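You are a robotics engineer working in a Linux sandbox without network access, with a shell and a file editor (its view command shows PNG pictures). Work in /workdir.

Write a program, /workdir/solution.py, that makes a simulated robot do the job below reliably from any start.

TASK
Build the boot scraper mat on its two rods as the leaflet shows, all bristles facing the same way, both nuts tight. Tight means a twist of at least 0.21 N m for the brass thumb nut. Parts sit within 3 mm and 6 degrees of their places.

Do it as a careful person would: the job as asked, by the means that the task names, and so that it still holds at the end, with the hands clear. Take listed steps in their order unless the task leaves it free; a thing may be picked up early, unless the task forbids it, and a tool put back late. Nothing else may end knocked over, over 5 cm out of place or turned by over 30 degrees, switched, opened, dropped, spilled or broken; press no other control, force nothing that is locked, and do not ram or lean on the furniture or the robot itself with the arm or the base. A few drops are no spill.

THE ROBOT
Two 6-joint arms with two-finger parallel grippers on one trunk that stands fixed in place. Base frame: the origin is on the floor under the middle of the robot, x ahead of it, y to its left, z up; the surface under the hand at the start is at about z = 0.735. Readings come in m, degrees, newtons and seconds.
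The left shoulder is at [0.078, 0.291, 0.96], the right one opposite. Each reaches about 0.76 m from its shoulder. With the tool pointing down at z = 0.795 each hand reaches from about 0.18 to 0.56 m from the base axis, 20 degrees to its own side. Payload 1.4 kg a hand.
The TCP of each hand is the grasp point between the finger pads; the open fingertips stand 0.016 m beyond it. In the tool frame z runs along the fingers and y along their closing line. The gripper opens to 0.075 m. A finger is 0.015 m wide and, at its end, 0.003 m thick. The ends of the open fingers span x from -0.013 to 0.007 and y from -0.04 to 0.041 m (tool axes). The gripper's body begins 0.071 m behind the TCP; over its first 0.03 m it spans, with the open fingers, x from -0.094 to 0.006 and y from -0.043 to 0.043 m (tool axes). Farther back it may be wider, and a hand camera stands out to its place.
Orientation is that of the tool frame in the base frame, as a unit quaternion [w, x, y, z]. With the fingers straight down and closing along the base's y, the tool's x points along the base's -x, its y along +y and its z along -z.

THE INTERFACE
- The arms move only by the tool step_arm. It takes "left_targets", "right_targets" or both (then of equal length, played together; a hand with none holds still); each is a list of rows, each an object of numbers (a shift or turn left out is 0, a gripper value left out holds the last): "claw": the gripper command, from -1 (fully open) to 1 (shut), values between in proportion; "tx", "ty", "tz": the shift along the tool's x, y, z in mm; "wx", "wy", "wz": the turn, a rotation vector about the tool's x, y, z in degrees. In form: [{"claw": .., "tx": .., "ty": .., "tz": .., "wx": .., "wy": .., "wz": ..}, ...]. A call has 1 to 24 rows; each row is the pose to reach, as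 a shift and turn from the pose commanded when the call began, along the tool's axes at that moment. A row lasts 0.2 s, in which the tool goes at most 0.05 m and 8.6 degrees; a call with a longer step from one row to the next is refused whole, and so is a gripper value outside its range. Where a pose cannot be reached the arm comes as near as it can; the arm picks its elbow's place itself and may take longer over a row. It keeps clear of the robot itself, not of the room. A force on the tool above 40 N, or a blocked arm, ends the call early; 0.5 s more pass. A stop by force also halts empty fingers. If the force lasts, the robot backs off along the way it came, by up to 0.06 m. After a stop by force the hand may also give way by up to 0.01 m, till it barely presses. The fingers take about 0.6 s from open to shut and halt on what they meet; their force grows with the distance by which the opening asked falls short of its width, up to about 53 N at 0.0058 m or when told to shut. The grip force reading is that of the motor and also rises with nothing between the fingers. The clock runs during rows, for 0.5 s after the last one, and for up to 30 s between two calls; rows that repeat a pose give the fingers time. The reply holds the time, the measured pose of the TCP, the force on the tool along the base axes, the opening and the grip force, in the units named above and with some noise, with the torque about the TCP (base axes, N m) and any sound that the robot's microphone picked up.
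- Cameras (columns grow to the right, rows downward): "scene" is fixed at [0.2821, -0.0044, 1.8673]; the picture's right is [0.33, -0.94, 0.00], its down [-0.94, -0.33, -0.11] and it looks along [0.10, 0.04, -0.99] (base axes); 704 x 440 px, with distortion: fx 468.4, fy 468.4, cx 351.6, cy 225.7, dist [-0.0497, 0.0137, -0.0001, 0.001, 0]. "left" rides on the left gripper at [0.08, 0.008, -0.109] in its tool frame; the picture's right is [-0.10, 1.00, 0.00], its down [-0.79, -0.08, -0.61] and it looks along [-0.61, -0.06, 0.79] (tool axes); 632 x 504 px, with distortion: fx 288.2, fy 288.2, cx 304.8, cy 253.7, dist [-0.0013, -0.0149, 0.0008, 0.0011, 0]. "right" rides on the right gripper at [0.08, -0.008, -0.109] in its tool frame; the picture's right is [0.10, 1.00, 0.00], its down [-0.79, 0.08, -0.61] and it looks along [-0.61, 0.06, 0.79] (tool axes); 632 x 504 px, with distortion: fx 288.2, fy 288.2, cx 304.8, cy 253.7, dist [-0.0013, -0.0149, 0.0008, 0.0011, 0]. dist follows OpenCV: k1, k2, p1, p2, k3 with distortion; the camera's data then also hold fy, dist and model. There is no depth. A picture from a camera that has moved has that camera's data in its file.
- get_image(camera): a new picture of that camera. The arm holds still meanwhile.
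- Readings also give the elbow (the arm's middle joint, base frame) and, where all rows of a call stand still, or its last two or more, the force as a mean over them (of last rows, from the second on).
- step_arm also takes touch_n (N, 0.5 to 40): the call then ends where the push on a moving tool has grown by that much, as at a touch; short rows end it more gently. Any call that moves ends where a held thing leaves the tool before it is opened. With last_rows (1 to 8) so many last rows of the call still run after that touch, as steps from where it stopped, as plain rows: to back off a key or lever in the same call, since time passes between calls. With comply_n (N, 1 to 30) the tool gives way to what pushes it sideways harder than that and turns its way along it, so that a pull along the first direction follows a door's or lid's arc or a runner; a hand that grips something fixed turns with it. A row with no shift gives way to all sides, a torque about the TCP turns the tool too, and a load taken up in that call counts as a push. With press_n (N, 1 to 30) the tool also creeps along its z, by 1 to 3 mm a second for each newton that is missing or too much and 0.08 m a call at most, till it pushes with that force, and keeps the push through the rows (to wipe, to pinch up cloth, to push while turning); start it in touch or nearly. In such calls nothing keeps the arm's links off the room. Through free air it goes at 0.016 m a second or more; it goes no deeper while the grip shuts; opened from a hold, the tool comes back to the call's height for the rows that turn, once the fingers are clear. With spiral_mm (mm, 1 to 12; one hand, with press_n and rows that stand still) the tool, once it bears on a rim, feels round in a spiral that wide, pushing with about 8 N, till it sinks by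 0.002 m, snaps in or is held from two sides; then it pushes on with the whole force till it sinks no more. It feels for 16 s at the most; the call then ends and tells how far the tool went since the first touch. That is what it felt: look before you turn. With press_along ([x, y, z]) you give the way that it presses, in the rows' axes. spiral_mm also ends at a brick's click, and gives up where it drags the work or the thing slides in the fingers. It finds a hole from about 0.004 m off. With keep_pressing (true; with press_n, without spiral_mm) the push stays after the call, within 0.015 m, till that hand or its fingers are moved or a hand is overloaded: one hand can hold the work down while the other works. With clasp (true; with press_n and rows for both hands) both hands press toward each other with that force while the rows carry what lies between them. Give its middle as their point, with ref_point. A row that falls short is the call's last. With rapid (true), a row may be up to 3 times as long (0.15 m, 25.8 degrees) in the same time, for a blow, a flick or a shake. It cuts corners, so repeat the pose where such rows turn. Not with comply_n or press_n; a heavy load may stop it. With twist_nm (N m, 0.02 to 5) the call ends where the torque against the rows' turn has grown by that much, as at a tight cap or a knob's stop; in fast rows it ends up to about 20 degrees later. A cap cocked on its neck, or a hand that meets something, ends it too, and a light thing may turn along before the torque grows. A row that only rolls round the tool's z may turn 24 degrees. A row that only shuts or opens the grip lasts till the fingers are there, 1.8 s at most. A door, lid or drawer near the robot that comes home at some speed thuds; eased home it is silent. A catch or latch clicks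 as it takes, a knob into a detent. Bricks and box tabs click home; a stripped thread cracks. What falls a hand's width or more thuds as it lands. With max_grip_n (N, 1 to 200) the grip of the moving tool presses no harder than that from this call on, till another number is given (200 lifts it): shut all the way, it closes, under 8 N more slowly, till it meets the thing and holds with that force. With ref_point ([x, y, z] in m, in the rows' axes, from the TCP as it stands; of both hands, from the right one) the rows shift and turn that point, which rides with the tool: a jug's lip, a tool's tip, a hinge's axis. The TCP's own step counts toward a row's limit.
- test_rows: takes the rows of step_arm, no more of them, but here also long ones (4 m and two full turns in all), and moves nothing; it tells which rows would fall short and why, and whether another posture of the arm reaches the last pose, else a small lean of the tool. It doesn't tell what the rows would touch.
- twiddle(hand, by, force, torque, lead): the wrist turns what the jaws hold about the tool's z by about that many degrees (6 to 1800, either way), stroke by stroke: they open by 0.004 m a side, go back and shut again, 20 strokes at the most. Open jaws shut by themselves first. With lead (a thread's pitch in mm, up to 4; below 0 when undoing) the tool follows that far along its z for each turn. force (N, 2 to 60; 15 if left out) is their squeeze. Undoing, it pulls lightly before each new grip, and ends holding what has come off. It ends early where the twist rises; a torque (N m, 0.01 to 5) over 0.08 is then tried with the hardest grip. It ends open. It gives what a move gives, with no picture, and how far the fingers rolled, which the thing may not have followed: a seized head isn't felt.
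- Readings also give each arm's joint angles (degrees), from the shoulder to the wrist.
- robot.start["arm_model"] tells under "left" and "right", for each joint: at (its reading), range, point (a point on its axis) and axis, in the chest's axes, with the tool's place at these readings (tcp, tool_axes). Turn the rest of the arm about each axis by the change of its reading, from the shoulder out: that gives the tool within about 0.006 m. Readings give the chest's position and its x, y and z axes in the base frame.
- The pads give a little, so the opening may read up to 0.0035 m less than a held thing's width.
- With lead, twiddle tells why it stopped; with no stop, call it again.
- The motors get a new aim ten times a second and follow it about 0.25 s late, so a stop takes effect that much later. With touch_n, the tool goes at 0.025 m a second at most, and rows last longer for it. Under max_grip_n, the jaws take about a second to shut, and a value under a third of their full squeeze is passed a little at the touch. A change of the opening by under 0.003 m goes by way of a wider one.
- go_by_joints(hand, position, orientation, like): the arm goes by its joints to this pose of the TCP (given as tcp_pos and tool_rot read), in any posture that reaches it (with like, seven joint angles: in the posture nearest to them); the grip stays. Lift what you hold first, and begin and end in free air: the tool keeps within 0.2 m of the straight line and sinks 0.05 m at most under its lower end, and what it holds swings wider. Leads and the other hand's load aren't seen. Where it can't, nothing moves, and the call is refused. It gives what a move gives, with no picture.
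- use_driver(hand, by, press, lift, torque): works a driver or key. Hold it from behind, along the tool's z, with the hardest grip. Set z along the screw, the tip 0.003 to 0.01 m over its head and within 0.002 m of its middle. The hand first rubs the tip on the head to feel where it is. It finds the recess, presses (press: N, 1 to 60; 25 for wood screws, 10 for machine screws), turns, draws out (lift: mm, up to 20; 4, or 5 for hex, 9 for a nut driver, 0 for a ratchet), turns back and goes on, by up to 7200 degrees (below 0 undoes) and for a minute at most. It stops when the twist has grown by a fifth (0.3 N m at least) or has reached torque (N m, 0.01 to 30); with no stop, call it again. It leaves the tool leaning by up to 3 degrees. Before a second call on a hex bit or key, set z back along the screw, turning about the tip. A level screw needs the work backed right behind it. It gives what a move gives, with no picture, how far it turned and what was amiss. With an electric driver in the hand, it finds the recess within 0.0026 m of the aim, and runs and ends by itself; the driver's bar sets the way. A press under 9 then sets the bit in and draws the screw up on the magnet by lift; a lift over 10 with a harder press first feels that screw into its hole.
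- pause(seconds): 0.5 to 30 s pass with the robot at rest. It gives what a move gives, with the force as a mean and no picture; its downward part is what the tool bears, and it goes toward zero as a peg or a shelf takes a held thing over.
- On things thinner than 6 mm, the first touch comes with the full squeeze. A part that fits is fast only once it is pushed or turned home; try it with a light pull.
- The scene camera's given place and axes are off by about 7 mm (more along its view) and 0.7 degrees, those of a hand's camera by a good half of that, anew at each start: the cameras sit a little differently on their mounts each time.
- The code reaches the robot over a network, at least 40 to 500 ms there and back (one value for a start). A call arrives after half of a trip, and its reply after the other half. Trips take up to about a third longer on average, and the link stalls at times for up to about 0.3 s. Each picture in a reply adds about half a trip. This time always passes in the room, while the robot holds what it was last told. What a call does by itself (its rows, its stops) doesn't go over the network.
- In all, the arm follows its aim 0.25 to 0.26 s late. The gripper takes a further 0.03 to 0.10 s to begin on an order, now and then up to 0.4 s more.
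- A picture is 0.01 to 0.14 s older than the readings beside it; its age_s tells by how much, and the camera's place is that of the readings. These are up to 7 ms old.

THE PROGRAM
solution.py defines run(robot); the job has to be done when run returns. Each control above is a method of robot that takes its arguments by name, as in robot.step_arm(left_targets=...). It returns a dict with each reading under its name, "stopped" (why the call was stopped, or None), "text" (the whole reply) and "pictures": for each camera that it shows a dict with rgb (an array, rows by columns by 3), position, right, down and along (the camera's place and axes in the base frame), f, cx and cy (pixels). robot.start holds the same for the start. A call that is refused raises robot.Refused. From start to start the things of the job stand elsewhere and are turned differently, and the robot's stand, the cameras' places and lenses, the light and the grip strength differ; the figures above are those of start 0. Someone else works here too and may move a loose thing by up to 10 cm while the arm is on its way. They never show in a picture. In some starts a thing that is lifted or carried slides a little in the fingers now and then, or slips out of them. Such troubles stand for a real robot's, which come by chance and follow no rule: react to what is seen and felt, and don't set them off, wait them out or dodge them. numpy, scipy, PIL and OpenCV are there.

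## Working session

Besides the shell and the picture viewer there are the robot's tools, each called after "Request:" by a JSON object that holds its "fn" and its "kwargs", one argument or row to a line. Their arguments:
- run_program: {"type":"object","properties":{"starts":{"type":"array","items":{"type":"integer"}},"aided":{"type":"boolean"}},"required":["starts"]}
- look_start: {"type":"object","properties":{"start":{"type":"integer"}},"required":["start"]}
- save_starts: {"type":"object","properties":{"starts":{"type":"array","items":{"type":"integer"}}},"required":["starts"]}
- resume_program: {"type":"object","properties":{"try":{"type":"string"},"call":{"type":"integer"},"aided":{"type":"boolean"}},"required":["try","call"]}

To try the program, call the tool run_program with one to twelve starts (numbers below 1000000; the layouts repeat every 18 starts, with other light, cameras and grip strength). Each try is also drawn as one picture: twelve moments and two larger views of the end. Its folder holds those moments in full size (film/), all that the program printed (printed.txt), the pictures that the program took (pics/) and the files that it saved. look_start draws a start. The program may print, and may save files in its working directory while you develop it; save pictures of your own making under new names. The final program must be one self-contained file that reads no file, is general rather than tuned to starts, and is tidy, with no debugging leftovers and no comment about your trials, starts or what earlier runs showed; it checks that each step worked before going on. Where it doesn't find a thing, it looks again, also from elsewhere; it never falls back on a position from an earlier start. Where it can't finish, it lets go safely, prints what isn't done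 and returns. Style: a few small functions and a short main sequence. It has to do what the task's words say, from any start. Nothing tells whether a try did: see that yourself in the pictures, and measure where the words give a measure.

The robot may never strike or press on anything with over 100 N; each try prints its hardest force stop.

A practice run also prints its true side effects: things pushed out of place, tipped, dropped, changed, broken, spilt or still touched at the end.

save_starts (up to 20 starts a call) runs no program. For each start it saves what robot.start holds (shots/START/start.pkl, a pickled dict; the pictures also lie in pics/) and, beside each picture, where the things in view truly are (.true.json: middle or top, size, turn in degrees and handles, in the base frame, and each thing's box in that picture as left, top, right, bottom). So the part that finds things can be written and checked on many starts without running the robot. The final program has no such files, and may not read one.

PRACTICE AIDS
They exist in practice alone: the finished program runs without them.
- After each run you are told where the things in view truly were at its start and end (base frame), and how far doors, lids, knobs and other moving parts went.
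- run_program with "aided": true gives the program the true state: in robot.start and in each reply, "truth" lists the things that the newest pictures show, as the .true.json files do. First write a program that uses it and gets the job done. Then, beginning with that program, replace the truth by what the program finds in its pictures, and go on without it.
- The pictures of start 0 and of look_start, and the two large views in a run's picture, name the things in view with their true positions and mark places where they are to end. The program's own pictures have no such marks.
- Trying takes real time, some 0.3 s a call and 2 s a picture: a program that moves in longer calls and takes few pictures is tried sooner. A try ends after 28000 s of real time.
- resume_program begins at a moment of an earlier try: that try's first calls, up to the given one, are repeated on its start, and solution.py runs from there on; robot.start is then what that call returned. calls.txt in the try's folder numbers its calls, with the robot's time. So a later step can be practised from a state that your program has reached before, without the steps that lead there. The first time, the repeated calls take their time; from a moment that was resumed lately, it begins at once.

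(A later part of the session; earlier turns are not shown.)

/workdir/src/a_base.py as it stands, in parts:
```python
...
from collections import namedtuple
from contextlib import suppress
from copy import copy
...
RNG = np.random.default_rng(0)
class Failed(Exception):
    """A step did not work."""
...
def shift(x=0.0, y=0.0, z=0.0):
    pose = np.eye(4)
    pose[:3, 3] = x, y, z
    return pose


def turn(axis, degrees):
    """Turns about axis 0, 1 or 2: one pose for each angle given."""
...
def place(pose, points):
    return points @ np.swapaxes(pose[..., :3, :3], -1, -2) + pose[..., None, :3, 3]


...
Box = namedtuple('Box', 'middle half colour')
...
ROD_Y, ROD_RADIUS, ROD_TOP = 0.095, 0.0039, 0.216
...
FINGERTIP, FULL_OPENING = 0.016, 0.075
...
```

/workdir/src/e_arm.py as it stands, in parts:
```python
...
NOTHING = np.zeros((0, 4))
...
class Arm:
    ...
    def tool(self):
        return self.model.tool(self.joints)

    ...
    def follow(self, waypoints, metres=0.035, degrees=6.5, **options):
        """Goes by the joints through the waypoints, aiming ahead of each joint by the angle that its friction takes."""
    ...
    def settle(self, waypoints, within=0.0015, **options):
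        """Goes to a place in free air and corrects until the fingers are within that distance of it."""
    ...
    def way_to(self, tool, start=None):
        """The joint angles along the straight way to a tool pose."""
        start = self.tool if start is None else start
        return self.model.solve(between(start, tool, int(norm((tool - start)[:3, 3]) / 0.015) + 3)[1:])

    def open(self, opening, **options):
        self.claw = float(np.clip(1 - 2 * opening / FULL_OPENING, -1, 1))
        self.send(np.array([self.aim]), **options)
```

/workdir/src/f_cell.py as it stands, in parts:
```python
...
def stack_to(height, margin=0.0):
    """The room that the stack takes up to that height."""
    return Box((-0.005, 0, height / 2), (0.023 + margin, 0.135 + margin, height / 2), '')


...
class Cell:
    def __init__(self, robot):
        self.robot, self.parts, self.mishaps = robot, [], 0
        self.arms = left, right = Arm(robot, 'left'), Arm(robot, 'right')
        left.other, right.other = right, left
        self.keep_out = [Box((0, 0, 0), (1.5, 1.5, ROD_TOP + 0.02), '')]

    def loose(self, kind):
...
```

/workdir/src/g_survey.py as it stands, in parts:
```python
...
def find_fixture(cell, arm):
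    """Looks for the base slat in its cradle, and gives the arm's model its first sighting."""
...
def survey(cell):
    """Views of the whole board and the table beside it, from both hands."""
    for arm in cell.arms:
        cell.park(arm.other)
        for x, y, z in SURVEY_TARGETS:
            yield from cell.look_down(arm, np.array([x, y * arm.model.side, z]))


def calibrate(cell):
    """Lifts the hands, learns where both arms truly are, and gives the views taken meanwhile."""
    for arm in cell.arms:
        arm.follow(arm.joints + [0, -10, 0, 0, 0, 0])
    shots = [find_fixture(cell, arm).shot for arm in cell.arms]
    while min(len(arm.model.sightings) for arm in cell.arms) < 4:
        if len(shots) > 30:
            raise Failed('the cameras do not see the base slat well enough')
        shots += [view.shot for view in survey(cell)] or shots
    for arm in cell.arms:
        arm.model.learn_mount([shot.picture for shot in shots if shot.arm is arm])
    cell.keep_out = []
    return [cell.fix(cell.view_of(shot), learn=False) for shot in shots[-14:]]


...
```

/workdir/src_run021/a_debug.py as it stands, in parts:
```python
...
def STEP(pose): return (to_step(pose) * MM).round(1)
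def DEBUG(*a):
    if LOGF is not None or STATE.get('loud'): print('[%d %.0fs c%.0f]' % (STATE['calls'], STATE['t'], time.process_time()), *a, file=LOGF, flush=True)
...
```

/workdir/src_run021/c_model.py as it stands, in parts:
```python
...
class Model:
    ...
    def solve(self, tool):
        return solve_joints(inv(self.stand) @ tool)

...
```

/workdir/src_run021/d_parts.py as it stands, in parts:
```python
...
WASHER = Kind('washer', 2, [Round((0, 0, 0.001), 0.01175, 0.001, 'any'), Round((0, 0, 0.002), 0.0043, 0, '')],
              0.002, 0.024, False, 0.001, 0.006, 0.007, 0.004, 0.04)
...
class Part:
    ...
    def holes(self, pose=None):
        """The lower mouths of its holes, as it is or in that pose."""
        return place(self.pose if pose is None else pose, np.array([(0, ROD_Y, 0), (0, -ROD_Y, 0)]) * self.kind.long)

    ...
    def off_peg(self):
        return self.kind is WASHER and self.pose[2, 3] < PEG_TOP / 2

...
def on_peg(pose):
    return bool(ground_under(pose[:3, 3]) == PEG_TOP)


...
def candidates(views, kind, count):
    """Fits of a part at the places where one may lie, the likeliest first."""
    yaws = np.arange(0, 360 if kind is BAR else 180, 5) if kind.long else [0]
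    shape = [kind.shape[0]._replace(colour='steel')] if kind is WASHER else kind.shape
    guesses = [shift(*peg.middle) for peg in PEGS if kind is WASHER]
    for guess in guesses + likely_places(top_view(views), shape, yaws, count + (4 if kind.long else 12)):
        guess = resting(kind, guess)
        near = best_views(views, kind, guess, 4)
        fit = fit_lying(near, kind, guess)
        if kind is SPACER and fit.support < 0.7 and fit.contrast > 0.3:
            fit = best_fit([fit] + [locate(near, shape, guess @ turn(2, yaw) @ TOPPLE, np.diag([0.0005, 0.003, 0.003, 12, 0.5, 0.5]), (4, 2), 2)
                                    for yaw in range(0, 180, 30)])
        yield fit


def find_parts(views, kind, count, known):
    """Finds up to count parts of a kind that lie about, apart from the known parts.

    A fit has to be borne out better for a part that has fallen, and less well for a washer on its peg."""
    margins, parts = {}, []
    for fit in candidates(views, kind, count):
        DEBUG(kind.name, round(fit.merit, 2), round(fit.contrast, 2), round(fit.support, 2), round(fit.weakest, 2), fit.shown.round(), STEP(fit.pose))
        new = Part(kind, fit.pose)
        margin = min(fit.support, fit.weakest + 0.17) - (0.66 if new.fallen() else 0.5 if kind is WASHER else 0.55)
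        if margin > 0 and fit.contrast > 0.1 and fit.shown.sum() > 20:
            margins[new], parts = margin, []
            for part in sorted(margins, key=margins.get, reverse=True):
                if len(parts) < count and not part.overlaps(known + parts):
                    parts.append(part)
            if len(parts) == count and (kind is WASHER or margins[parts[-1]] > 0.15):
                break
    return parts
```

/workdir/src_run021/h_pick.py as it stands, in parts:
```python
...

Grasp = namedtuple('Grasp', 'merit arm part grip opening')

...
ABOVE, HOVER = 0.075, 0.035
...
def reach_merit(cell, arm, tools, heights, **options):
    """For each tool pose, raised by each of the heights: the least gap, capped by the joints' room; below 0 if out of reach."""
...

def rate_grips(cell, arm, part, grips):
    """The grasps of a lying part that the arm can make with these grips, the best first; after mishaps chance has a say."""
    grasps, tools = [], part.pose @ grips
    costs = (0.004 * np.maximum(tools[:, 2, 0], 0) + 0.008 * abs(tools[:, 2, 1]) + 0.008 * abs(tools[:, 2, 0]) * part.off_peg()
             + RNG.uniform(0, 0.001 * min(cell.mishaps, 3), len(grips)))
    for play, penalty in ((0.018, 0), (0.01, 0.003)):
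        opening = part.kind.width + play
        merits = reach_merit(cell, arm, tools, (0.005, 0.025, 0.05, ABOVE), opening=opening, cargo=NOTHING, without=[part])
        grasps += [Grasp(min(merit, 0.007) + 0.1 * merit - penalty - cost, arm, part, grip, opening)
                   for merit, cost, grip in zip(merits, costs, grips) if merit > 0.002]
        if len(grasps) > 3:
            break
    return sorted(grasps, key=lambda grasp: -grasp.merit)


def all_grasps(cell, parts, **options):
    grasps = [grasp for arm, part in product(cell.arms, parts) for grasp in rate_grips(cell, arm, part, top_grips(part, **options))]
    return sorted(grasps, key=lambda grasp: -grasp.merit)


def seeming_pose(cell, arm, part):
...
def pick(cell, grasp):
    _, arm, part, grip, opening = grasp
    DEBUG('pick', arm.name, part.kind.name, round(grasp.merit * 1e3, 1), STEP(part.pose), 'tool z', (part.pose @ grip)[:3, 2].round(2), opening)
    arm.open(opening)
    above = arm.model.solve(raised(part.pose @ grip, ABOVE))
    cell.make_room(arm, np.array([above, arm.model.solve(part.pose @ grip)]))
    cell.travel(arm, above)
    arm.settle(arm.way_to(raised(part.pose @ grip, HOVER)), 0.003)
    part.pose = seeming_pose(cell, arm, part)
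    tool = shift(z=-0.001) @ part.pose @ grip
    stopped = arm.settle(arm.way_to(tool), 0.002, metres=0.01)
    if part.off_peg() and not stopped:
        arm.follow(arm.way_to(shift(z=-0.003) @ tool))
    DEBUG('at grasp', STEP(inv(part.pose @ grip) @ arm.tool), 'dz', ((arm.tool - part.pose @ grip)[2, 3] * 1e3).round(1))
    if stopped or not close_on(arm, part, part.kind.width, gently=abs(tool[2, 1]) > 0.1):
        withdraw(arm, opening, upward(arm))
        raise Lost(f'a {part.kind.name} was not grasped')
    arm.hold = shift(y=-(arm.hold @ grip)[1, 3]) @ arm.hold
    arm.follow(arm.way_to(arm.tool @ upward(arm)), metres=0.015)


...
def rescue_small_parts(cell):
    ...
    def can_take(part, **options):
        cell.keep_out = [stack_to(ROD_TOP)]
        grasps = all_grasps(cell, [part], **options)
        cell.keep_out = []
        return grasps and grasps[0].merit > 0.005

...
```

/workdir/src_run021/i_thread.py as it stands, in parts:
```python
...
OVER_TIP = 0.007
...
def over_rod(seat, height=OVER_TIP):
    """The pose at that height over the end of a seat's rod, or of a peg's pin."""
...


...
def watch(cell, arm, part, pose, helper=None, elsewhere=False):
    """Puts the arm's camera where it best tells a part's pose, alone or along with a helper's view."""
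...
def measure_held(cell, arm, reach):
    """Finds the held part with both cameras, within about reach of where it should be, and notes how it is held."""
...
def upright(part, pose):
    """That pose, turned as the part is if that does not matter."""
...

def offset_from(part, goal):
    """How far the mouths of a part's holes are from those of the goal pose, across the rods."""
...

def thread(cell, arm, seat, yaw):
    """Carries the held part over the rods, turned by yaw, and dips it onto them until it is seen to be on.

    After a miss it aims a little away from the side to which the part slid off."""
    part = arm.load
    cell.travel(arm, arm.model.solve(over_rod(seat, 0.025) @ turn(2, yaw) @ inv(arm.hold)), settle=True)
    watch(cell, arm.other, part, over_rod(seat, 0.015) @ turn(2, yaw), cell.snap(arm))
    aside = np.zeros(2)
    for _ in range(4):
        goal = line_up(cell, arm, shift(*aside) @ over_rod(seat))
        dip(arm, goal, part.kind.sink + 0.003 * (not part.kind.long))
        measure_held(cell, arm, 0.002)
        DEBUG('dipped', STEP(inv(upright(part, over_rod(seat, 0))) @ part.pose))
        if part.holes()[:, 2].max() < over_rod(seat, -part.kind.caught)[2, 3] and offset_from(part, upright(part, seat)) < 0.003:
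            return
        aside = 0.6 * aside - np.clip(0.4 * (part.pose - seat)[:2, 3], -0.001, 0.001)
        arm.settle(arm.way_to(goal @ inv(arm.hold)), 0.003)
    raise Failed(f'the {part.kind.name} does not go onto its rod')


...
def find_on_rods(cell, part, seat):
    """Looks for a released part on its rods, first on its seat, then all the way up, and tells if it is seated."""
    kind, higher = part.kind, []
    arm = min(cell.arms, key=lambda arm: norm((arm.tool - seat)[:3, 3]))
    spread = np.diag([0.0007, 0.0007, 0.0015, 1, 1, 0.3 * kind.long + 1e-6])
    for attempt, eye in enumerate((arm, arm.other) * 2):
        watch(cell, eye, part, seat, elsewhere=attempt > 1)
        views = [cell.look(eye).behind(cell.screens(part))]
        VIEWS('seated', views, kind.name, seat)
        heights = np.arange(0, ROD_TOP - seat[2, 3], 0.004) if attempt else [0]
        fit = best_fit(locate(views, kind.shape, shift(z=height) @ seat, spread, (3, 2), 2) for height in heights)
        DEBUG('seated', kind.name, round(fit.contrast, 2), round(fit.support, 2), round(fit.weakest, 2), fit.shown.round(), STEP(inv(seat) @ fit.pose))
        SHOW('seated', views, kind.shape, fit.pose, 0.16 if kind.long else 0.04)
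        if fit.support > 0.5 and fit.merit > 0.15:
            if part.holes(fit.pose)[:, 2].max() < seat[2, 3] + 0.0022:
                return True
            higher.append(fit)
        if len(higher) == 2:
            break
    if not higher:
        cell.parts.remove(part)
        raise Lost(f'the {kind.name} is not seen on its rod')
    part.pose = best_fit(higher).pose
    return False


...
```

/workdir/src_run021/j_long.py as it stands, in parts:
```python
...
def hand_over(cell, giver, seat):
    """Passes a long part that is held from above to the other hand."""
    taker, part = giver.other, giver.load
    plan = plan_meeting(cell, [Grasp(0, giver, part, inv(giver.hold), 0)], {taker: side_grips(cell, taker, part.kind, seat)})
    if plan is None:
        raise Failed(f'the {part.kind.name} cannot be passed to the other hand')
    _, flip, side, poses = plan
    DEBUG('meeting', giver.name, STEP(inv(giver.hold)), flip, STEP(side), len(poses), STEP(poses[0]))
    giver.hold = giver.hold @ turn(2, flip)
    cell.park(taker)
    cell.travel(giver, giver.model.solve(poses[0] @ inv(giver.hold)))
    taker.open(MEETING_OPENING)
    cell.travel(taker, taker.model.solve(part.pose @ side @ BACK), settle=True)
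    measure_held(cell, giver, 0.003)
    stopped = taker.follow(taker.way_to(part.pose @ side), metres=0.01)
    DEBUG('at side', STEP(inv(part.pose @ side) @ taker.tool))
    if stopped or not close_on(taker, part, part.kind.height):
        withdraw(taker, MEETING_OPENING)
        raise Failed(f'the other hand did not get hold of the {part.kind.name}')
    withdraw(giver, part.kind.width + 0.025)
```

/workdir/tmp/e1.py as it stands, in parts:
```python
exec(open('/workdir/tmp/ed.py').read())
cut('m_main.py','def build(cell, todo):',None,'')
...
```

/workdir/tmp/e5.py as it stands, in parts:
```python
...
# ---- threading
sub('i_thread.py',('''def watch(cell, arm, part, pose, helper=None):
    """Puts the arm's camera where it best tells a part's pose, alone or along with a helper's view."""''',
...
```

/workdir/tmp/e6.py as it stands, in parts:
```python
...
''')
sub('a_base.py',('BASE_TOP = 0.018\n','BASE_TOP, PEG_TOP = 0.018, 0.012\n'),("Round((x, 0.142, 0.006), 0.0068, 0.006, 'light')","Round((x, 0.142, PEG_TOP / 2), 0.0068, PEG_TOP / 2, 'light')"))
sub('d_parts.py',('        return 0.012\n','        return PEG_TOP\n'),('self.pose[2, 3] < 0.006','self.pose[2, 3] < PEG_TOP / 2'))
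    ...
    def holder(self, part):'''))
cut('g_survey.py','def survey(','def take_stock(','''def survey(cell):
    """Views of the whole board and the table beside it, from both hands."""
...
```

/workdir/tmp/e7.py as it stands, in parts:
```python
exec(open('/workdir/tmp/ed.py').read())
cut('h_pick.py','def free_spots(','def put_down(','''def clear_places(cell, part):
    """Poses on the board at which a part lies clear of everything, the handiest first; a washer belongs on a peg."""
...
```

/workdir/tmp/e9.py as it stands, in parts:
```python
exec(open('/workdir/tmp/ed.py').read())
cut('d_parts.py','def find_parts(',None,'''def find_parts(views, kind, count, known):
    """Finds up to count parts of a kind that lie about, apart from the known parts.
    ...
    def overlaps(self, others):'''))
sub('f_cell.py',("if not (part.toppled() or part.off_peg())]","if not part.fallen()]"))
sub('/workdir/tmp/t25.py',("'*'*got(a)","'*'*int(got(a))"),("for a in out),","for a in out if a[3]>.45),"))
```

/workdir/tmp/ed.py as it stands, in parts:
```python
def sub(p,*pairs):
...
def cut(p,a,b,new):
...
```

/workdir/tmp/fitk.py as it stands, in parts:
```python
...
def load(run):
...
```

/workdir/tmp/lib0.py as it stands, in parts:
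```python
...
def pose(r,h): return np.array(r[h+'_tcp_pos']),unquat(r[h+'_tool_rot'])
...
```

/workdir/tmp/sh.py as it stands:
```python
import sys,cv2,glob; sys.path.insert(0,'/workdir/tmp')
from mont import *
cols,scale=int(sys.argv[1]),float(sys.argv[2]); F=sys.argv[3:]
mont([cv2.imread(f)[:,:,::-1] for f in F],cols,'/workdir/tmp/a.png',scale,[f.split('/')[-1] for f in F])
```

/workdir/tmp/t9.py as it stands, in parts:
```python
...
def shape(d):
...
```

View /workdir/tmp/a.png

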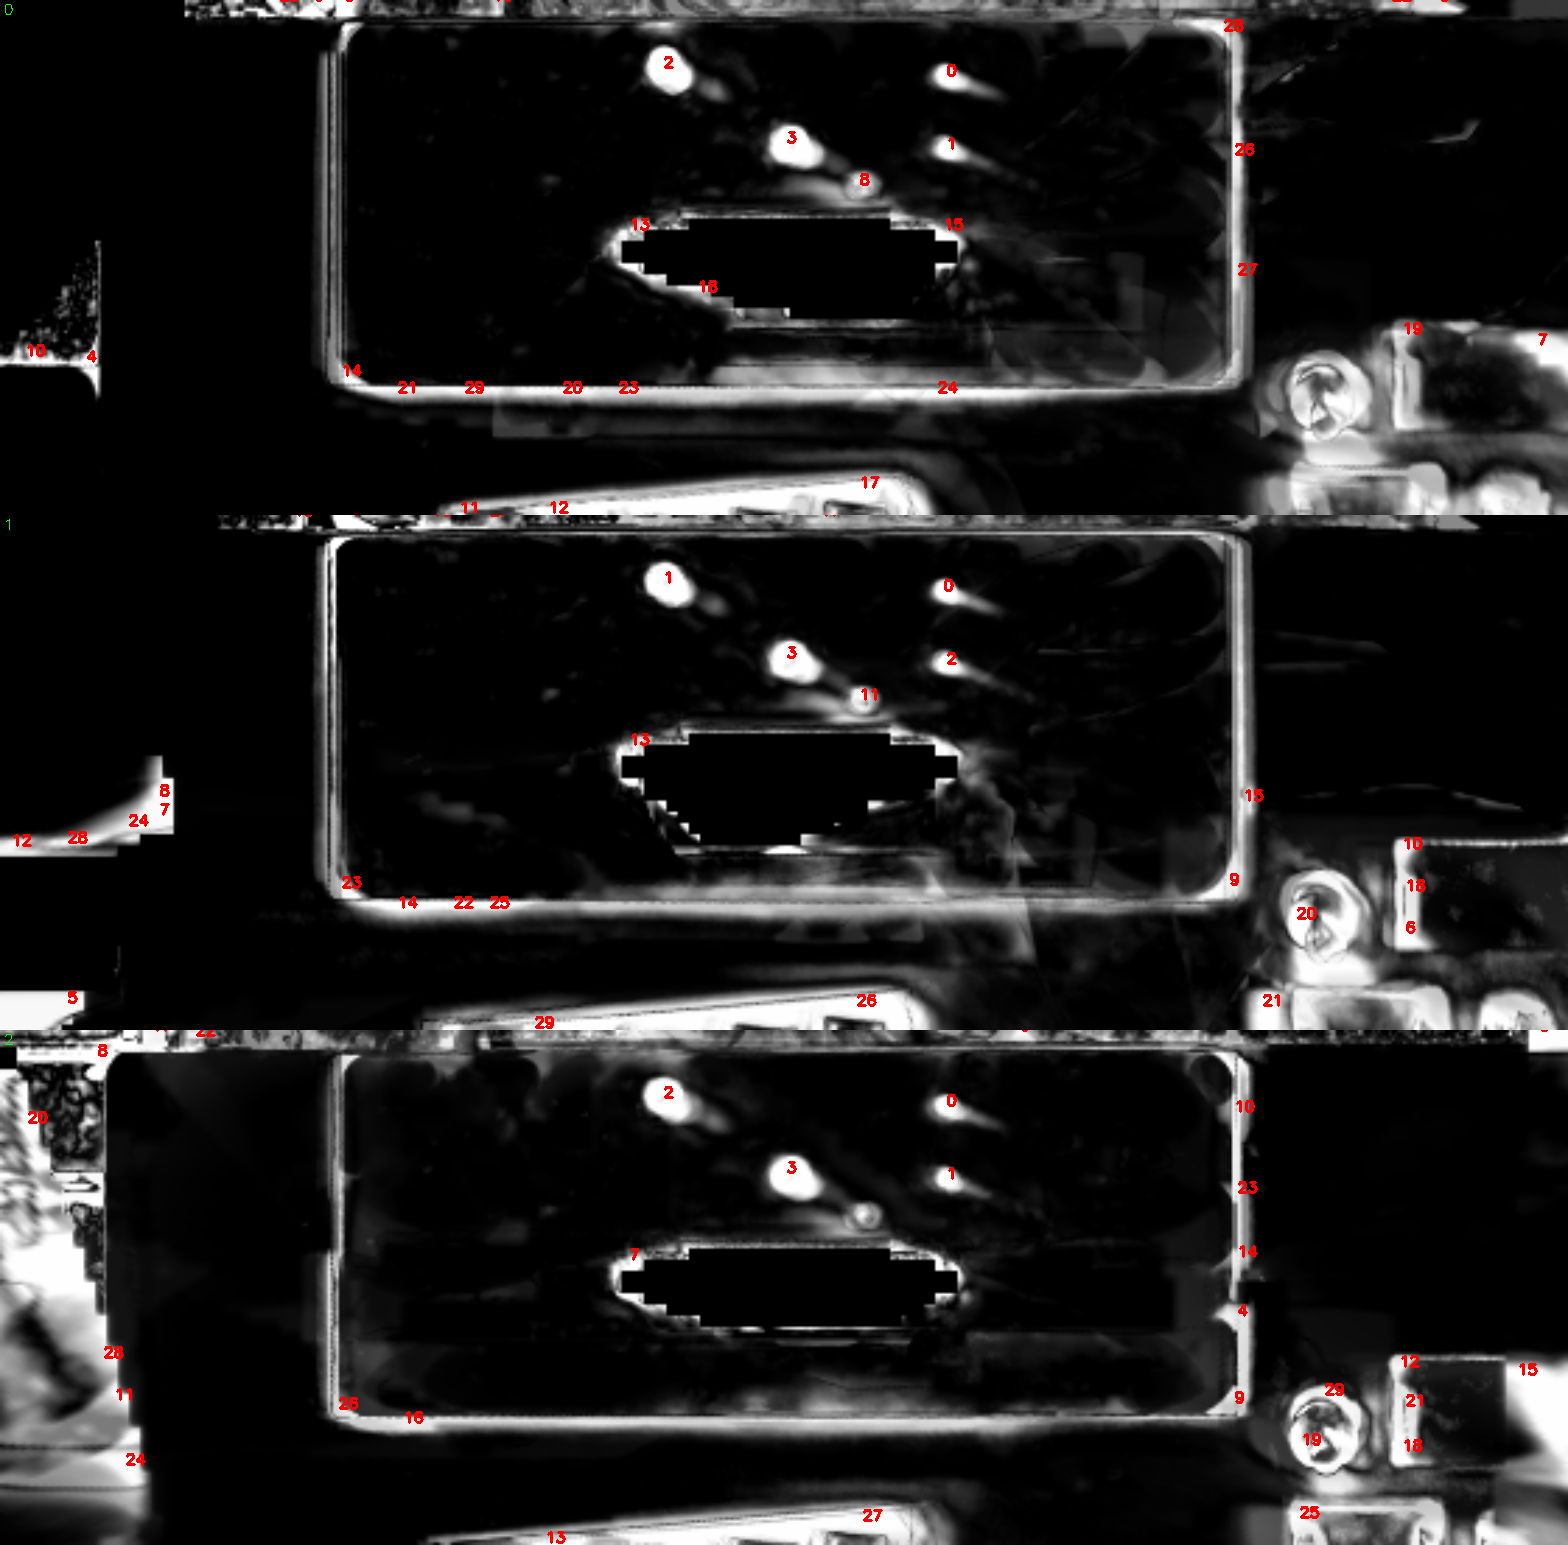

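```bash
cd /workdir && ls runs/021_start57/v*_{506,511,596,601}_*.jpg; python3 tmp/sh.py 1 1.3 runs/021_start57/v*_511_held.jpg runs/021_start57/v*_601_held.jpg; awk -F'[][ ]' '$2>=504 && $2<=512' runs/021_start57/debug.txt | grep -v show | cut -c1-190
```

```text
runs/021_start57/v069_506_held.jpg
runs/021_start57/v070_511_held.jpg
runs/021_start57/v085_596_held.jpg
runs/021_start57/v086_601_held.jpg
[504 926s c173]    send r 1  err [  1.2  -2.9 -16.5] F [-0.3, 0.4, -1.5] M [0.02, 0.0, 0.01] w 0.0217 
[504 926s c173]    settle [0.4 0.6 2.4] [0.04 0.04 0.02 0.47 0.1  0.13]
[505 926s c174] fix right 0.79 0.73 [150.] [-2.3  0.9 -2.  -0.2  0.2  0.1] sd [0.3 0.3 0.2 0.  0.1 0.1]
[505 926s c174] rods 0.87 [14.] [ 0.   0.1  0.1  0.  -0.   0. ]
[506 926s c174] fix left 0.83 0.75 [94.] [ 0.7  1.  -0.2  0.   0.   0.2] sd [0.4 0.2 0.7 0.1 0.  0.1]
[506 926s c174] rods 0.77 [25.] [-0.1  0.  -0.   0.  -0.  -0. ]
[506 926s c174] held bristle bar 0.68 [0.74 0.87] 0.83 [27. 99.] [ 0.1 -0.5 -0.2  0.2 -0.1 -0.1] sd [0.4 0.3 0.3 0.1 0.5 0.2] tilt [0.2 0. ]
[506 926s c174] offset 0.3 [-0.1 -0.1 -1.8 -0.   0.2  0.1]
[507 929s c174]    send r 4  err [ 0.5 -3.1 -4.2] F [0.1, -0.4, -1.6] M [0.01, 0.0, -0.02] w 0.0217 
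[508 930s c174]    send r 4  err [ 0.  -2.8  1.5] F [-0.7, -1.1, 0.5] M [0.06, 0.03, 0.01] w 0.0217 
[508 930s c174] entered [-0.4  0.8 -7.4  0.2 -0.1  0.2]
[509 932s c174]    send r 6  err [-0.2 -0.2  4.9] F [-0.5, 0.2, 0.2] M [0.05, 0.02, 0.01] w 0.0217 
[510 932s c175] fix right 0.78 0.7 [153.] [-1.8 -0.8 -2.5 -0.2  0.3 -0. ] sd [0.2 0.2 0.1 0.  0.1 0.1]
[510 932s c175] rods 0.78 [26.] [-0.  0. -0. -0. -0.  0.]
[511 932s c175] fix left 0.8 0.71 [97.] [ 0.5  0.9 -0.3  0.   0.   0.2] sd [0.5 0.2 0.6 0.1 0.  0.1]
[511 932s c175] rods 0.65 [22.] [-0.1 -0.  -0.1  0.  -0.  -0. ]
[511 932s c175] held bristle bar 0.65 [0.7  0.89] 0.83 [28. 99.] [-0.3  1.4  0.2  0.  -0.1  0.1] sd [0.4 0.3 0.3 0.1 0.5 0.2] tilt [-1.9 -2.1]
[511 932s c175] dipped [ 0.6  0.3 -2.6  2.1 -1.9 -0.3]
[512 935s c175]    send r 4  err [ -0.2  -1.2 -15.5] F [0.9, 1.6, -2.6] M [0.04, 0.01, -0.03] w 0.0217 
[512 935s c175]    settle [0.9 0.9 4. ] [-0.08 -0.07  0.45  0.27  0.27  0.02]
```

View /workdir/tmp/a.png

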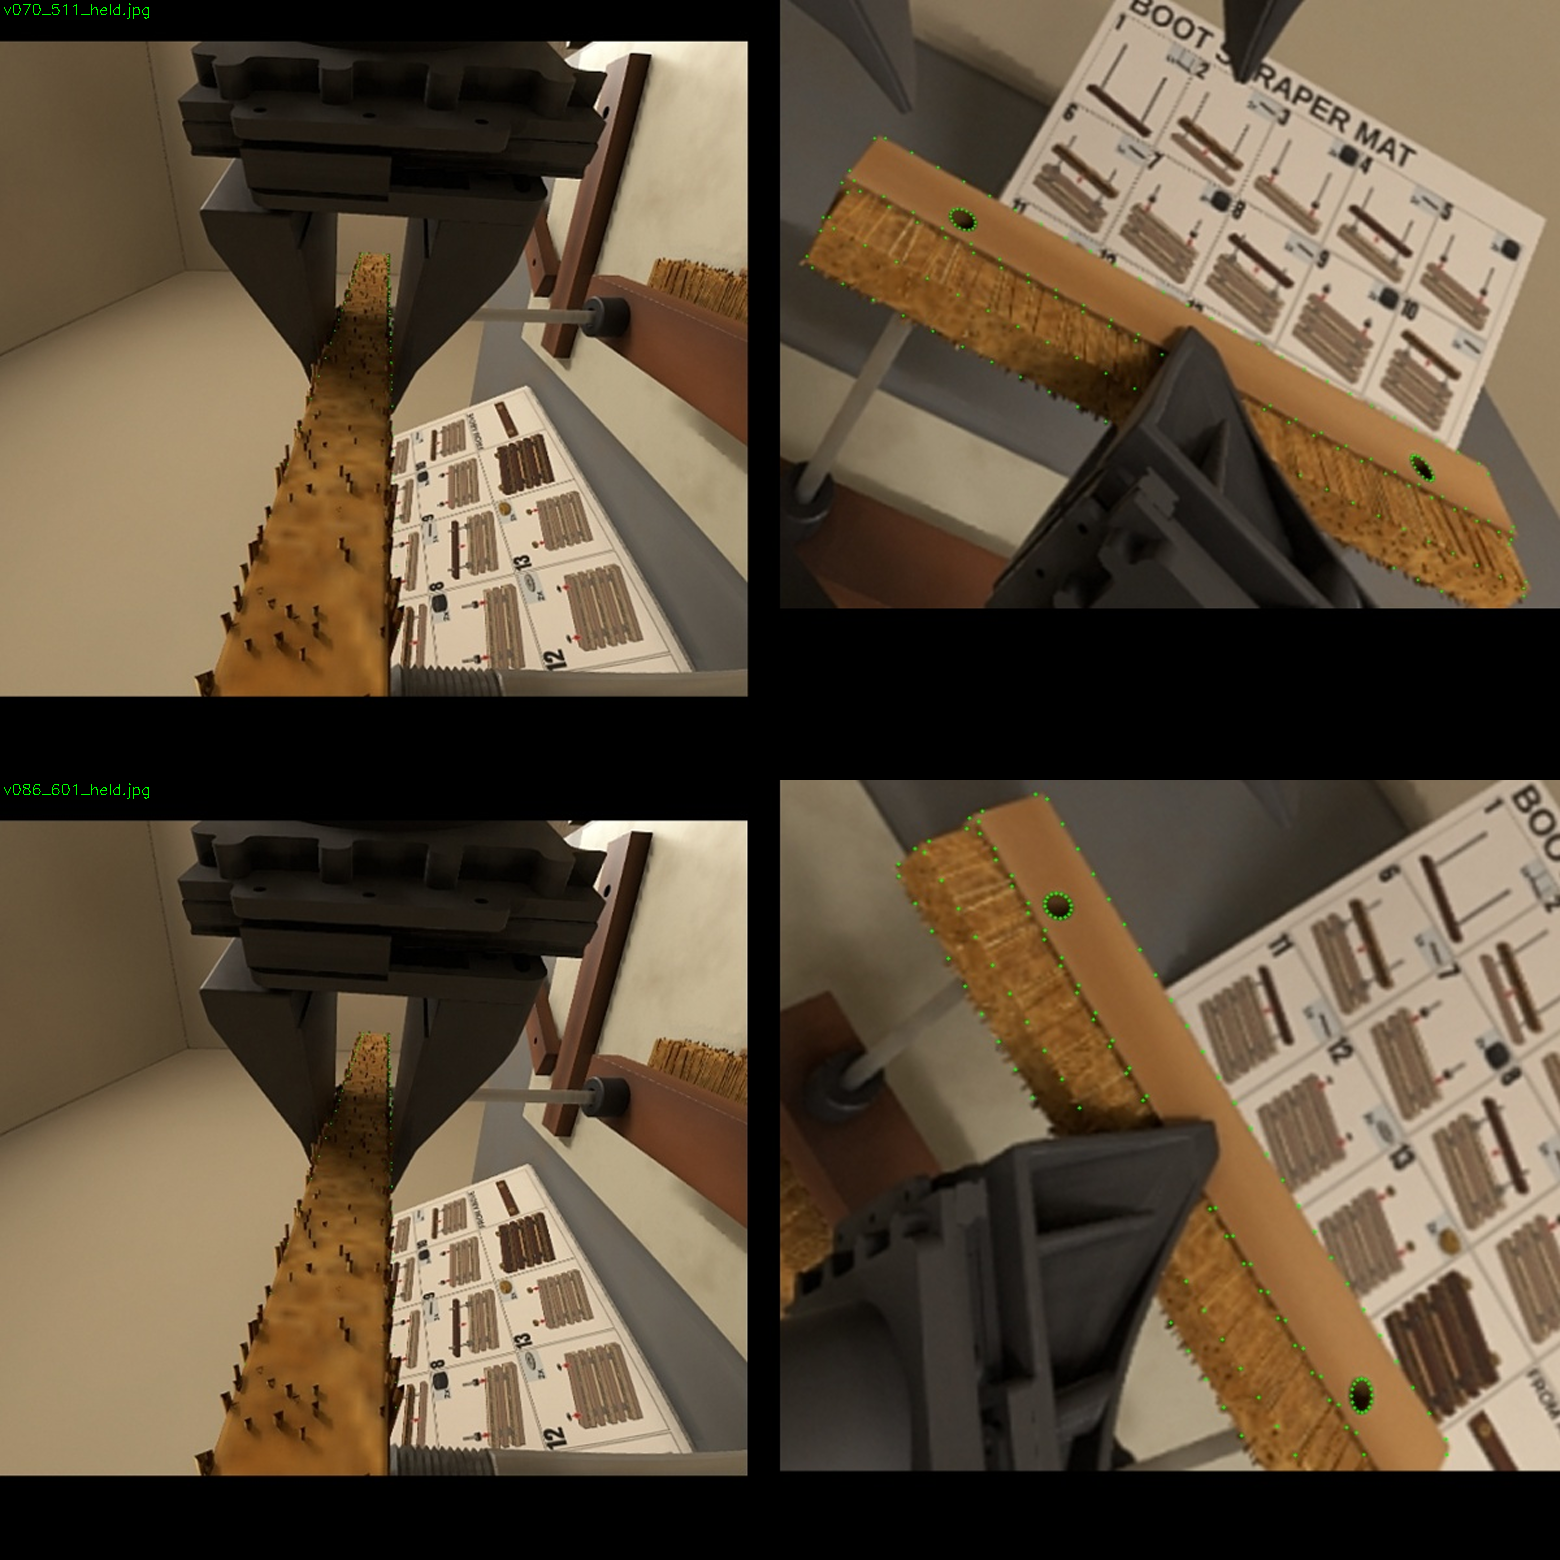

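```bash
cd /workdir && cat > tmp/e.py <<'EOF'
exec(open('tmp/ed.py').read())
sub('d_parts.py',('count + (4 if kind.long else 12))','count + (4 if kind.long else 50 if kind is WASHER else 12))'),
('(kind is WASHER or margins[parts[-1]] > 0.15)','margins[parts[-1]] > (0.08 if kind is WASHER else 0.15)'))
sub('a_base.py',('from contextlib import suppress','from contextlib import contextmanager, suppress'))
sub('f_cell.py',('''        self.keep_out = [Box((0, 0, 0), (1.5, 1.5, ROD_TOP + 0.02), '')]
''','''        self.keep_out = []

    @contextmanager
    def keeping_out(self, shape):
        """Meanwhile the hands stay out of that shape."""
        self.keep_out = shape
        try:
            yield
        finally:
            self.keep_out = []
'''))
cut('g_survey.py','    shots = [find_fixture','    for arm in cell.arms:\n        arm.model.learn_mount','''    with cell.keeping_out([Box((0, 0, 0), (1.5, 1.5, ROD_TOP + 0.02), '')]):
        shots = [find_fixture(cell, arm).shot for arm in cell.arms]
        while min(len(arm.model.sightings) for arm in cell.arms) < 4:
            if len(shots) > 30:
                raise Failed('the cameras do not see the base slat well enough')
            shots += [view.shot for view in survey(cell)] or shots
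''')
sub('g_survey.py',('    cell.keep_out = []\n',''))
sub('h_pick.py',('''        cell.keep_out = [stack_to(ROD_TOP)]
        grasps = all_grasps(cell, [part], **options)
        cell.keep_out = []
''','''        with cell.keeping_out([stack_to(ROD_TOP)]):
            grasps = all_grasps(cell, [part], **options)
'''),
("'merit arm part grip opening')","'merit arm part grip opening aside', defaults=(0, 0))"))
cut('h_pick.py','def rate_grips','def all_grasps','''def rate_grips(cell, arm, part, grips):
    """The grasps of a lying part that the arm can make with these grips, the best first.

    After mishaps chance has a say, and a wide open hand may stand aside to rake a small part out of a tight place."""
    grasps, tools = [], part.pose @ grips
    costs = (0.004 * np.maximum(tools[:, 2, 0], 0) + 0.008 * abs(tools[:, 2, 1]) + 0.008 * abs(tools[:, 2, 0]) * part.off_peg()
             + RNG.uniform(0, 0.001 * min(cell.mishaps, 3), len(grips)))
    wide = FULL_OPENING - 0.001 - part.kind.width
    rakes = [(wide, side * (wide / 2 - 0.005), 0.01) for side in (1, -1) if cell.mishaps and not (part.kind.long or on_peg(part.pose))]
    for play, aside, penalty in [(0.018, 0, 0), (0.01, 0, 0.003)] + rakes:
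        opening = part.kind.width + play
        merits = reach_merit(cell, arm, tools @ shift(y=aside), (0.005, 0.025, 0.05, ABOVE), opening=opening, cargo=NOTHING, without=[part])
        grasps += [Grasp(min(merit, 0.007) + 0.1 * merit - penalty - cost, arm, part, grip, opening, aside)
                   for merit, cost, grip in zip(merits, costs, grips) if merit > 0.002]
        if len(grasps) > 3:
            break
    return sorted(grasps, key=lambda grasp: -grasp.merit)


''')
sub('h_pick.py',('''    _, arm, part, grip, opening = grasp
''','''    arm, part, opening, grip = grasp.arm, grasp.part, grasp.opening, grasp.grip @ shift(y=grasp.aside)
'''),('gently=abs(tool[2, 1]) > 0.1)','gently=grasp.aside or abs(tool[2, 1]) > 0.1)'),
('shift(y=-(arm.hold @ grip)[1, 3])','shift(y=-(arm.hold @ grasp.grip)[1, 3])'))
sub('j_long.py',('inv(giver.hold), 0)]','inv(giver.hold))]'))
sub('i_thread.py',('''        watch(cell, eye, part, seat, elsewhere=attempt > 1)
''','''        with cell.keeping_out([stack_to(ROD_TOP)] * kind.long):
            watch(cell, eye, part, seat, elsewhere=attempt > 1)
'''),
('''def thread(cell''','''def swing(arm, goal, depth):
    """Swings a long part that bears on the rods about its lower hole, so that the other hole finds its rod."""
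    pivot = shift(y=-np.sign(arm.load.pose[2, 1]) * ROD_Y)
    poses = shift(z=-OVER_TIP - depth) @ goal @ pivot @ turn(2, [0.9, -0.9, 1.7, -1.7, 0]) @ inv(pivot)
    arm.follow(arm.model.solve(poses @ inv(arm.hold)), degrees=0.5)


def seen_on(cell, arm, seat):
    """Looks whether the held part has gone onto the rods."""
    measure_held(cell, arm, 0.002)
    part = arm.load
    DEBUG('dipped', STEP(inv(upright(part, over_rod(seat, 0))) @ part.pose))
    return part.holes()[:, 2].max() < over_rod(seat, -part.kind.caught)[2, 3] and offset_from(part, upright(part, seat)) < 0.003


def thread(cell'''))
cut('i_thread.py','''        measure_held(cell, arm, 0.002)
        DEBUG('dipped', STEP(inv(upright(part, over_rod(seat, 0))) @ part.pose))
        if''','        arm.settle(arm.way_to(goal @ inv(arm.hold)), 0.003)','''        if seen_on(cell, arm, seat):
            return
        aside = 0.6 * aside - np.clip(0.4 * (part.pose - seat)[:2, 3], -0.001, 0.001) + RNG.normal(0, 0.0005 * (cell.mishaps > 0), 2)
        if part.kind.long:
            swing(arm, goal, part.kind.sink)
            if seen_on(cell, arm, seat):
                return
''')
EOF
python3 tmp/e.py; sed -n '/^def swing/,/^def slide_down/p' src/i_thread.py; cat tmp/z4.py; ls tmp/z*.py; tail -3 runs/020_start37/calls.txt; head -5 runs/020_start37/debug.txt | cut -c1-200
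```

```text
def swing(arm, goal, depth):
    """Swings a long part that bears on the rods about its lower hole, so that the other hole finds its rod."""
    pivot = shift(y=-np.sign(arm.load.pose[2, 1]) * ROD_Y)
    poses = shift(z=-OVER_TIP - depth) @ goal @ pivot @ turn(2, [0.9, -0.9, 1.7, -1.7, 0]) @ inv(pivot)
    arm.follow(arm.model.solve(poses @ inv(arm.hold)), degrees=0.5)


def seen_on(cell, arm, seat):
    """Looks whether the held part has gone onto the rods."""
    measure_held(cell, arm, 0.002)
    part = arm.load
    DEBUG('dipped', STEP(inv(upright(part, over_rod(seat, 0))) @ part.pose))
    return part.holes()[:, 2].max() < over_rod(seat, -part.kind.caught)[2, 3] and offset_from(part, upright(part, seat)) < 0.003


def thread(cell, arm, seat, yaw):
    """Carries the held part over the rods, turned by yaw, and dips it onto them until it is seen to be on.

    After a miss it aims a little away from the side to which the part slid off."""
    part = arm.load
    cell.travel(arm, arm.model.solve(over_rod(seat, 0.025) @ turn(2, yaw) @ inv(arm.hold)), settle=True)
    watch(cell, arm.other, part, over_rod(seat, 0.015) @ turn(2, yaw), cell.snap(arm))
    aside = np.zeros(2)
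    for _ in range(4):
        goal = line_up(cell, arm, shift(*aside) @ over_rod(seat))
        dip(arm, goal, part.kind.sink + 0.003 * (not part.kind.long))
        if seen_on(cell, arm, seat):
            return
        aside = 0.6 * aside - np.clip(0.4 * (part.pose - seat)[:2, 3], -0.001, 0.001) + RNG.normal(0, 0.0005 * (cell.mishaps > 0), 2)
        if part.kind.long:
            swing(arm, goal, part.kind.sink)
            if seen_on(cell, arm, seat):
                return
        arm.settle(arm.way_to(goal @ inv(arm.hold)), 0.003)
    raise Failed(f'the {part.kind.name} does not go onto its rod')


def slide_down(cell, arm, seat):

def run(robot):
    cell = RESTORE(COUNTED(robot), '/workdir/runs/016_start37/state113.pkl')
    take_stock(cell, survey(cell))
    part = next(p for p in cell.lying(WASHER) if p.off_peg())
    for k in range(4):
        try:
            if not part.off_peg():
                grasp = all_grasps(cell, [part], leans=[0], tilts=[0])[k]
                pick(cell, grasp)
                put_down(cell, grasp.arm, shift(-0.115, 0.028 - 0.01 * k, 0.005) @ turn(2, heading(part.pose)))
            print(relocate(cell, [part]), STEP(part.pose))
        except Failed as f:
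            print(f); cell.mishaps += 1
            for arm in cell.arms: get_clear(cell, arm)
            empty_hands(cell)
    leave(cell)
    print('end', STATE['calls'], round(STATE['t']), round(time.time() - STATE['t0']))
tmp/z1.py
tmp/z2.py
tmp/z3.py
tmp/z4.py
298 652.5 s get_image
299 659.5 s step_arm
300 660.5 s step_arm
[114 277s c1]    send r 18  err [-0.6 -0.5  0.3] F [0.5, -0.1, 0.6] M [-0.03, 0.04, 0.06] w 0.0424 
[115 283s c1]    send l 24  err [0.7 2.8 1.2] F [-0.1, 0.7, 0.2] M [0.01, -0.02, -0.01] w 0.0598 
[116 285s c1]    send l 3  err [-1.8  1.6 -1.8] F [0.5, -0.1, -0.3] M [-0.06, 0.02, -0.04] w 0.0598 
[117 285s c1] fix left 0.88 0.79 [391.] [-0.1 -0.6  0.8 -0.3  0.1  0.2] sd [0.1 0.1 0.3 0.  0.  0. ]
[118 289s c1]    send l 11  err [ 1.  -1.5 -0.6] F [0.4, -0.8, -0.5] M [-0.02, 0.0, -0.03] w 0.0598 
```

```bash
cd /workdir && OMP_NUM_THREADS=1 python3 tmp/t56.py runs/021_start62/w{1014,1040,1067}_stock.pkl & cd /workdir;  OMP_NUM_THREADS=1 python3 tmp/t56.py runs/021_start62/w{1093,1121,1148}_stock.pkl; wait; cat tmp/t14.py | head -60; awk -F'[][ ]' '$2>=86 && $2<=100' runs/021_start70/debug.txt | grep -v show | cut -c1-230
```

```text
021_start62/w1014_stock 15 [array([-91.9,   2. ,   0.1]), array([-54.3,  69.1,  -0.3])] 6:43/39/76(-225,-420) 8:76/71/77(-54,69) 13:49/45/92(-154,-96) 16:63/58/86(-3,142) 17:88/65/88(-92,2) 17s
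021_start62/w1040_stock 15 [array([-94.5,   3.9,   0. ]), array([-54.3,  68.7,  -0. ])] 1:45/42/60(-91,143) 3:47/44/60(-91,143) 6:80/74/88(-54,69) 7:44/40/66(-10,-134) 10:53/50/85(-151,-97) 21:57/51/91(-4,142) 24:86/69/91(-94,4) 22s
021_start62/w1093_stock 15 [array([-54.6,  69. ,  -0.1])] 4:47/41/91(-157,-97) 6:52/46/72(-10,-136) 8:75/71/82(-55,69) 18:74/62/85(-93,-1) 19:64/51/48(24,-127) 33:47/44/80(-8,138) 43:45/36/52(-148,-696) 45:58/51/67(-22,-90) 52:73/56/68(-163,-116) 49s
021_start62/w1121_stock 15 [array([-92.6,   3.6,   0.2]), array([-164.7, -109.9,   -0.2])] 6:51/47/88(-151,-96) 8:76/56/80(-6,-133) 21:92/80/91(-93,4) 34:73/71/76(-54,69) 36:81/76/89(-165,-110) 36s
021_start62/w1067_stock 15 [array([-53.8,  68.9,  -0.1])] 0:45/39/51(-157,142) 1:46/43/61(-91,142) 11:87/83/85(-54,69) 13:46/41/78(-7,-135) 21:60/47/89(-94,3) 23:55/48/85(-164,-109) 26:47/41/87(-151,-97) 33:45/44/87(-4,141) 47s
021_start62/w1148_stock 15 [array([-54.4,  68.8,  -0.2]), array([-93.3,   1.9,   0.1])] 1:45/45/61(-90,140) 5:44/39/89(-155,-96) 11:61/51/88(-3,142) 12:80/61/85(-6,-131) 13:47/41/77(245,638) 15:82/81/87(-54,69) 28:59/56/50(-98,-702) 37:44/34/76(-20,99) 39:68/61/87(-93,2) 49s
# whole job on a kinematic stand-in
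from fake import *
import dev, traceback
NUTS=pickle.load(open('tmp/nuts.pkl','rb'))
STATE["loud"]=False; dev.FRICTION[:]=0
def run_fake(s,verbose=False):
    cell=fake_cell(s); cell.keep_out=[]; robot=cell.robot
    cell.parts+=[Part(NUT,resting(NUT,shift(*p))) for p in NUTS[s]]
    for a in cell.arms: a.view=View(robot.start['pictures'][a.name],np.eye(4),np.full(3,140.))
    def snap(self,arm): return arm.view.but(pose=arm.tool@arm.model.mount,balls=np.vstack([*arm.balls(),*arm.other.balls()]))
    Cell.snap=snap; Cell.look=snap
    dev.seeming_pose=lambda c,a,p:p.pose
    dev.measure_held=lambda *a:None
    def close(arm,part,width,gently=False):
        robot.held[arm.name]=width; arm.open(0); arm.load,arm.hold,arm.width=part,inv(arm.tool)@part.pose,arm.opening; return True
    dev.close_on=close
    def found(cell,part,seat): watch(cell,min(cell.arms, key=lambda arm: norm((arm.tool - seat)[:3, 3])),part,seat); return True
    dev.find_on_rods=found; count=[0]
    def tw(a,s): count[0]+=1; return 0.02*(count[0]%30)
    dev.twist=tw
    log=[]
    def dbg(*a):
        if verbose: print(*a)
        if a[0]=='pick': log.append('%s%s%.0f'%(a[1][0].upper(),a[2][:2],a[3]))
        if a[0]=='put down': log.append('PUT')
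        if a[0]=='lowered': log.append('d%.0f'%(a[1]*1e3))
        if a[0]=='meeting': log.append('n%d'%a[5])
        if a[0]=='strokes': log.append('s%s%d'%(a[1][0],7.5*a[2]-7.5))
    dev.DEBUG=dbg
    for a in cell.arms: a.follow(a.joints+[0,-10,0,0,0,0])
    todo=list(seats())
    if os.environ.get('NUTS'):
        cell.parts=[p for p in cell.parts if p.kind is NUT]
        for k,seat in todo[:-2]:
            p=Part(k,seat); p.placed=True; cell.parts.append(p)
        todo=todo[-2:]
    rescue_small_parts(cell); log.append('|')
    for kind,seat in todo:
        for k in range(4):
            try: mount(cell,kind,seat); break
            except Failed as e:
                log.append('<<%s>>'%e)
                if verbose: traceback.print_exc()
        else: break
        log.append('|')
    print(s,np.round(TR[s][:2],2),'t%.0f n%d'%(robot.t,robot.n),' '.join(log).replace(' |','|'),flush=True)
    return cell
if __name__=='__main__':
    for s in map(int,sys.argv[1:]): run_fake(s,len(sys.argv)==2)
[86 196s c42]    send l 6  err [ 0.9 -0.1  7. ] F [-0.1, 0.9, 0.4] M [0.02, -0.01, -0.01] w 0.0421 
[86 196s c42]    settle [0.8 1.5 1.7] [-0.03 -0.64  0.88 -0.33  0.11  0.07]
[87 196s c42] lying spacer 0.72 0.82 0.74 [66.4] [-1.8 -4.2  1.4 -0.  -0.3  0. ]
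[88 198s c42]    send l 4  err [0.4 2.6 3.8] F [-0.9, 2.3, 0.9] M [0.01, 0.06, -0.03] w 0.0421 
[88 198s c42]    settle [1.2 0.6 3.3] [ 0.08 -0.44  0.16 -0.22 -0.06  0.32]
[89 199s c42]    send l 1  err [1.7 0.3 5.2] F [-1.0, -0.3, 0.0] M [-0.04, 0.0, -0.02] w 0.0421 
[89 199s c42]    settle [0.8 0.7 3.4] [ 0.02 -0.15 -0.51  0.61  0.04 -0.13]
[90 200s c42]    send l 1  err [ 2.8 -1.6  6.7] F [1.0, 0.1, 0.1] M [0.0, -0.01, 0.0] w 0.0421 
[90 200s c42]    settle [0.4 0.2 0.3] [ 0.1  -0.13  0.31 -0.39 -0.22  0.21]
[90 200s c42] at grasp [ 0.6  0.1  1.2  0.2  0.1 -0. ] dz -1.3
[91 201s c42]    send l 1 {'max_grip_n': 200} err [ 2.8 -1.2  6.2] F [-0.4, -0.7, 2.9] M [-0.01, 0.0, 0.0] w 0.0226 
[91 201s c42] closed spacer 0.0226 56.1
[92 203s c42]    send l 8  err [ -0.5   3.2 -12.7] F [0.0, 0.4, -0.2] M [-0.01, -0.01, 0.01] w 0.0226 
[93 207s c42]    send l 18  err [-0.6  0.6 -4.8] F [-0.5, -1.1, 0.2] M [0.05, 0.03, 0.0] w 0.0227 
[94 209s c42]    send l 7  err [ 1.5 -1.5  5.9] F [-0.2, -0.3, 0.9] M [0.03, -0.01, -0.03] w 0.0227 
[94 209s c42]    settle [1.7 0.3 1.3] [-0.19 -0.43  0.49 -0.25  0.13 -0.05]
[95 211s c42]    send l 6  err [-2.2  0.8 12.1] F [-1.9, 4.1, 6.1] M [0.1, 0.0, 0.03] w 0.0216 
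[95 211s c42] put down [-175.6  -71.     0.    -0.    -0.   -94.8] [ 0.5 -0.6  8.2 -0.2 -0.6 -0.2]
[96 212s c42]    send l 1 {'max_grip_n': 200} err [-2.6  0.   5.5] F [0.1, -0.7, 0.2] M [0.0, 0.01, 0.0] w 0.0416 stopped in row 1 (left hand): the force on the tool passed its limit at 40 N (the readings are from after the stop);
[97 215s c42]    send l 9  err [ -2.2   3.7 -10.2] F [-1.8, 0.6, -1.5] M [-0.04, -0.03, 0.02] w 0.0416  stops so far: 1, the hardest at 40 N
[98 215s c42]    send l 1  err [-1.7  3.2 -9.6] F [-0.8, 0.1, -0.5] M [-0.03, 0.0, -0.04] w 0.0416  stops so far: 1, the hardest at 40 N
[98 215s c42] CHECKPOINT 98 before bristle bar [0.    0.018]
[98 215s c42] pick left bristle bar 7.7 [-35.1 213.6  -0.1  -0.3   0.4  90. ] tool z [ 0.26 -0.01 -0.97] 0.064
[99 217s c42]    send l 1  err [-1.6  3.1 -9.3] F [-0.1, 0.4, 0.1] M [0.0, 0.01, -0.01] w 0.0637  stops so far: 1, the hardest at 40 N
[100 217s c43] anchor left [-0.04  0.03  0.03  0.16 -0.01 -0.07] None
```

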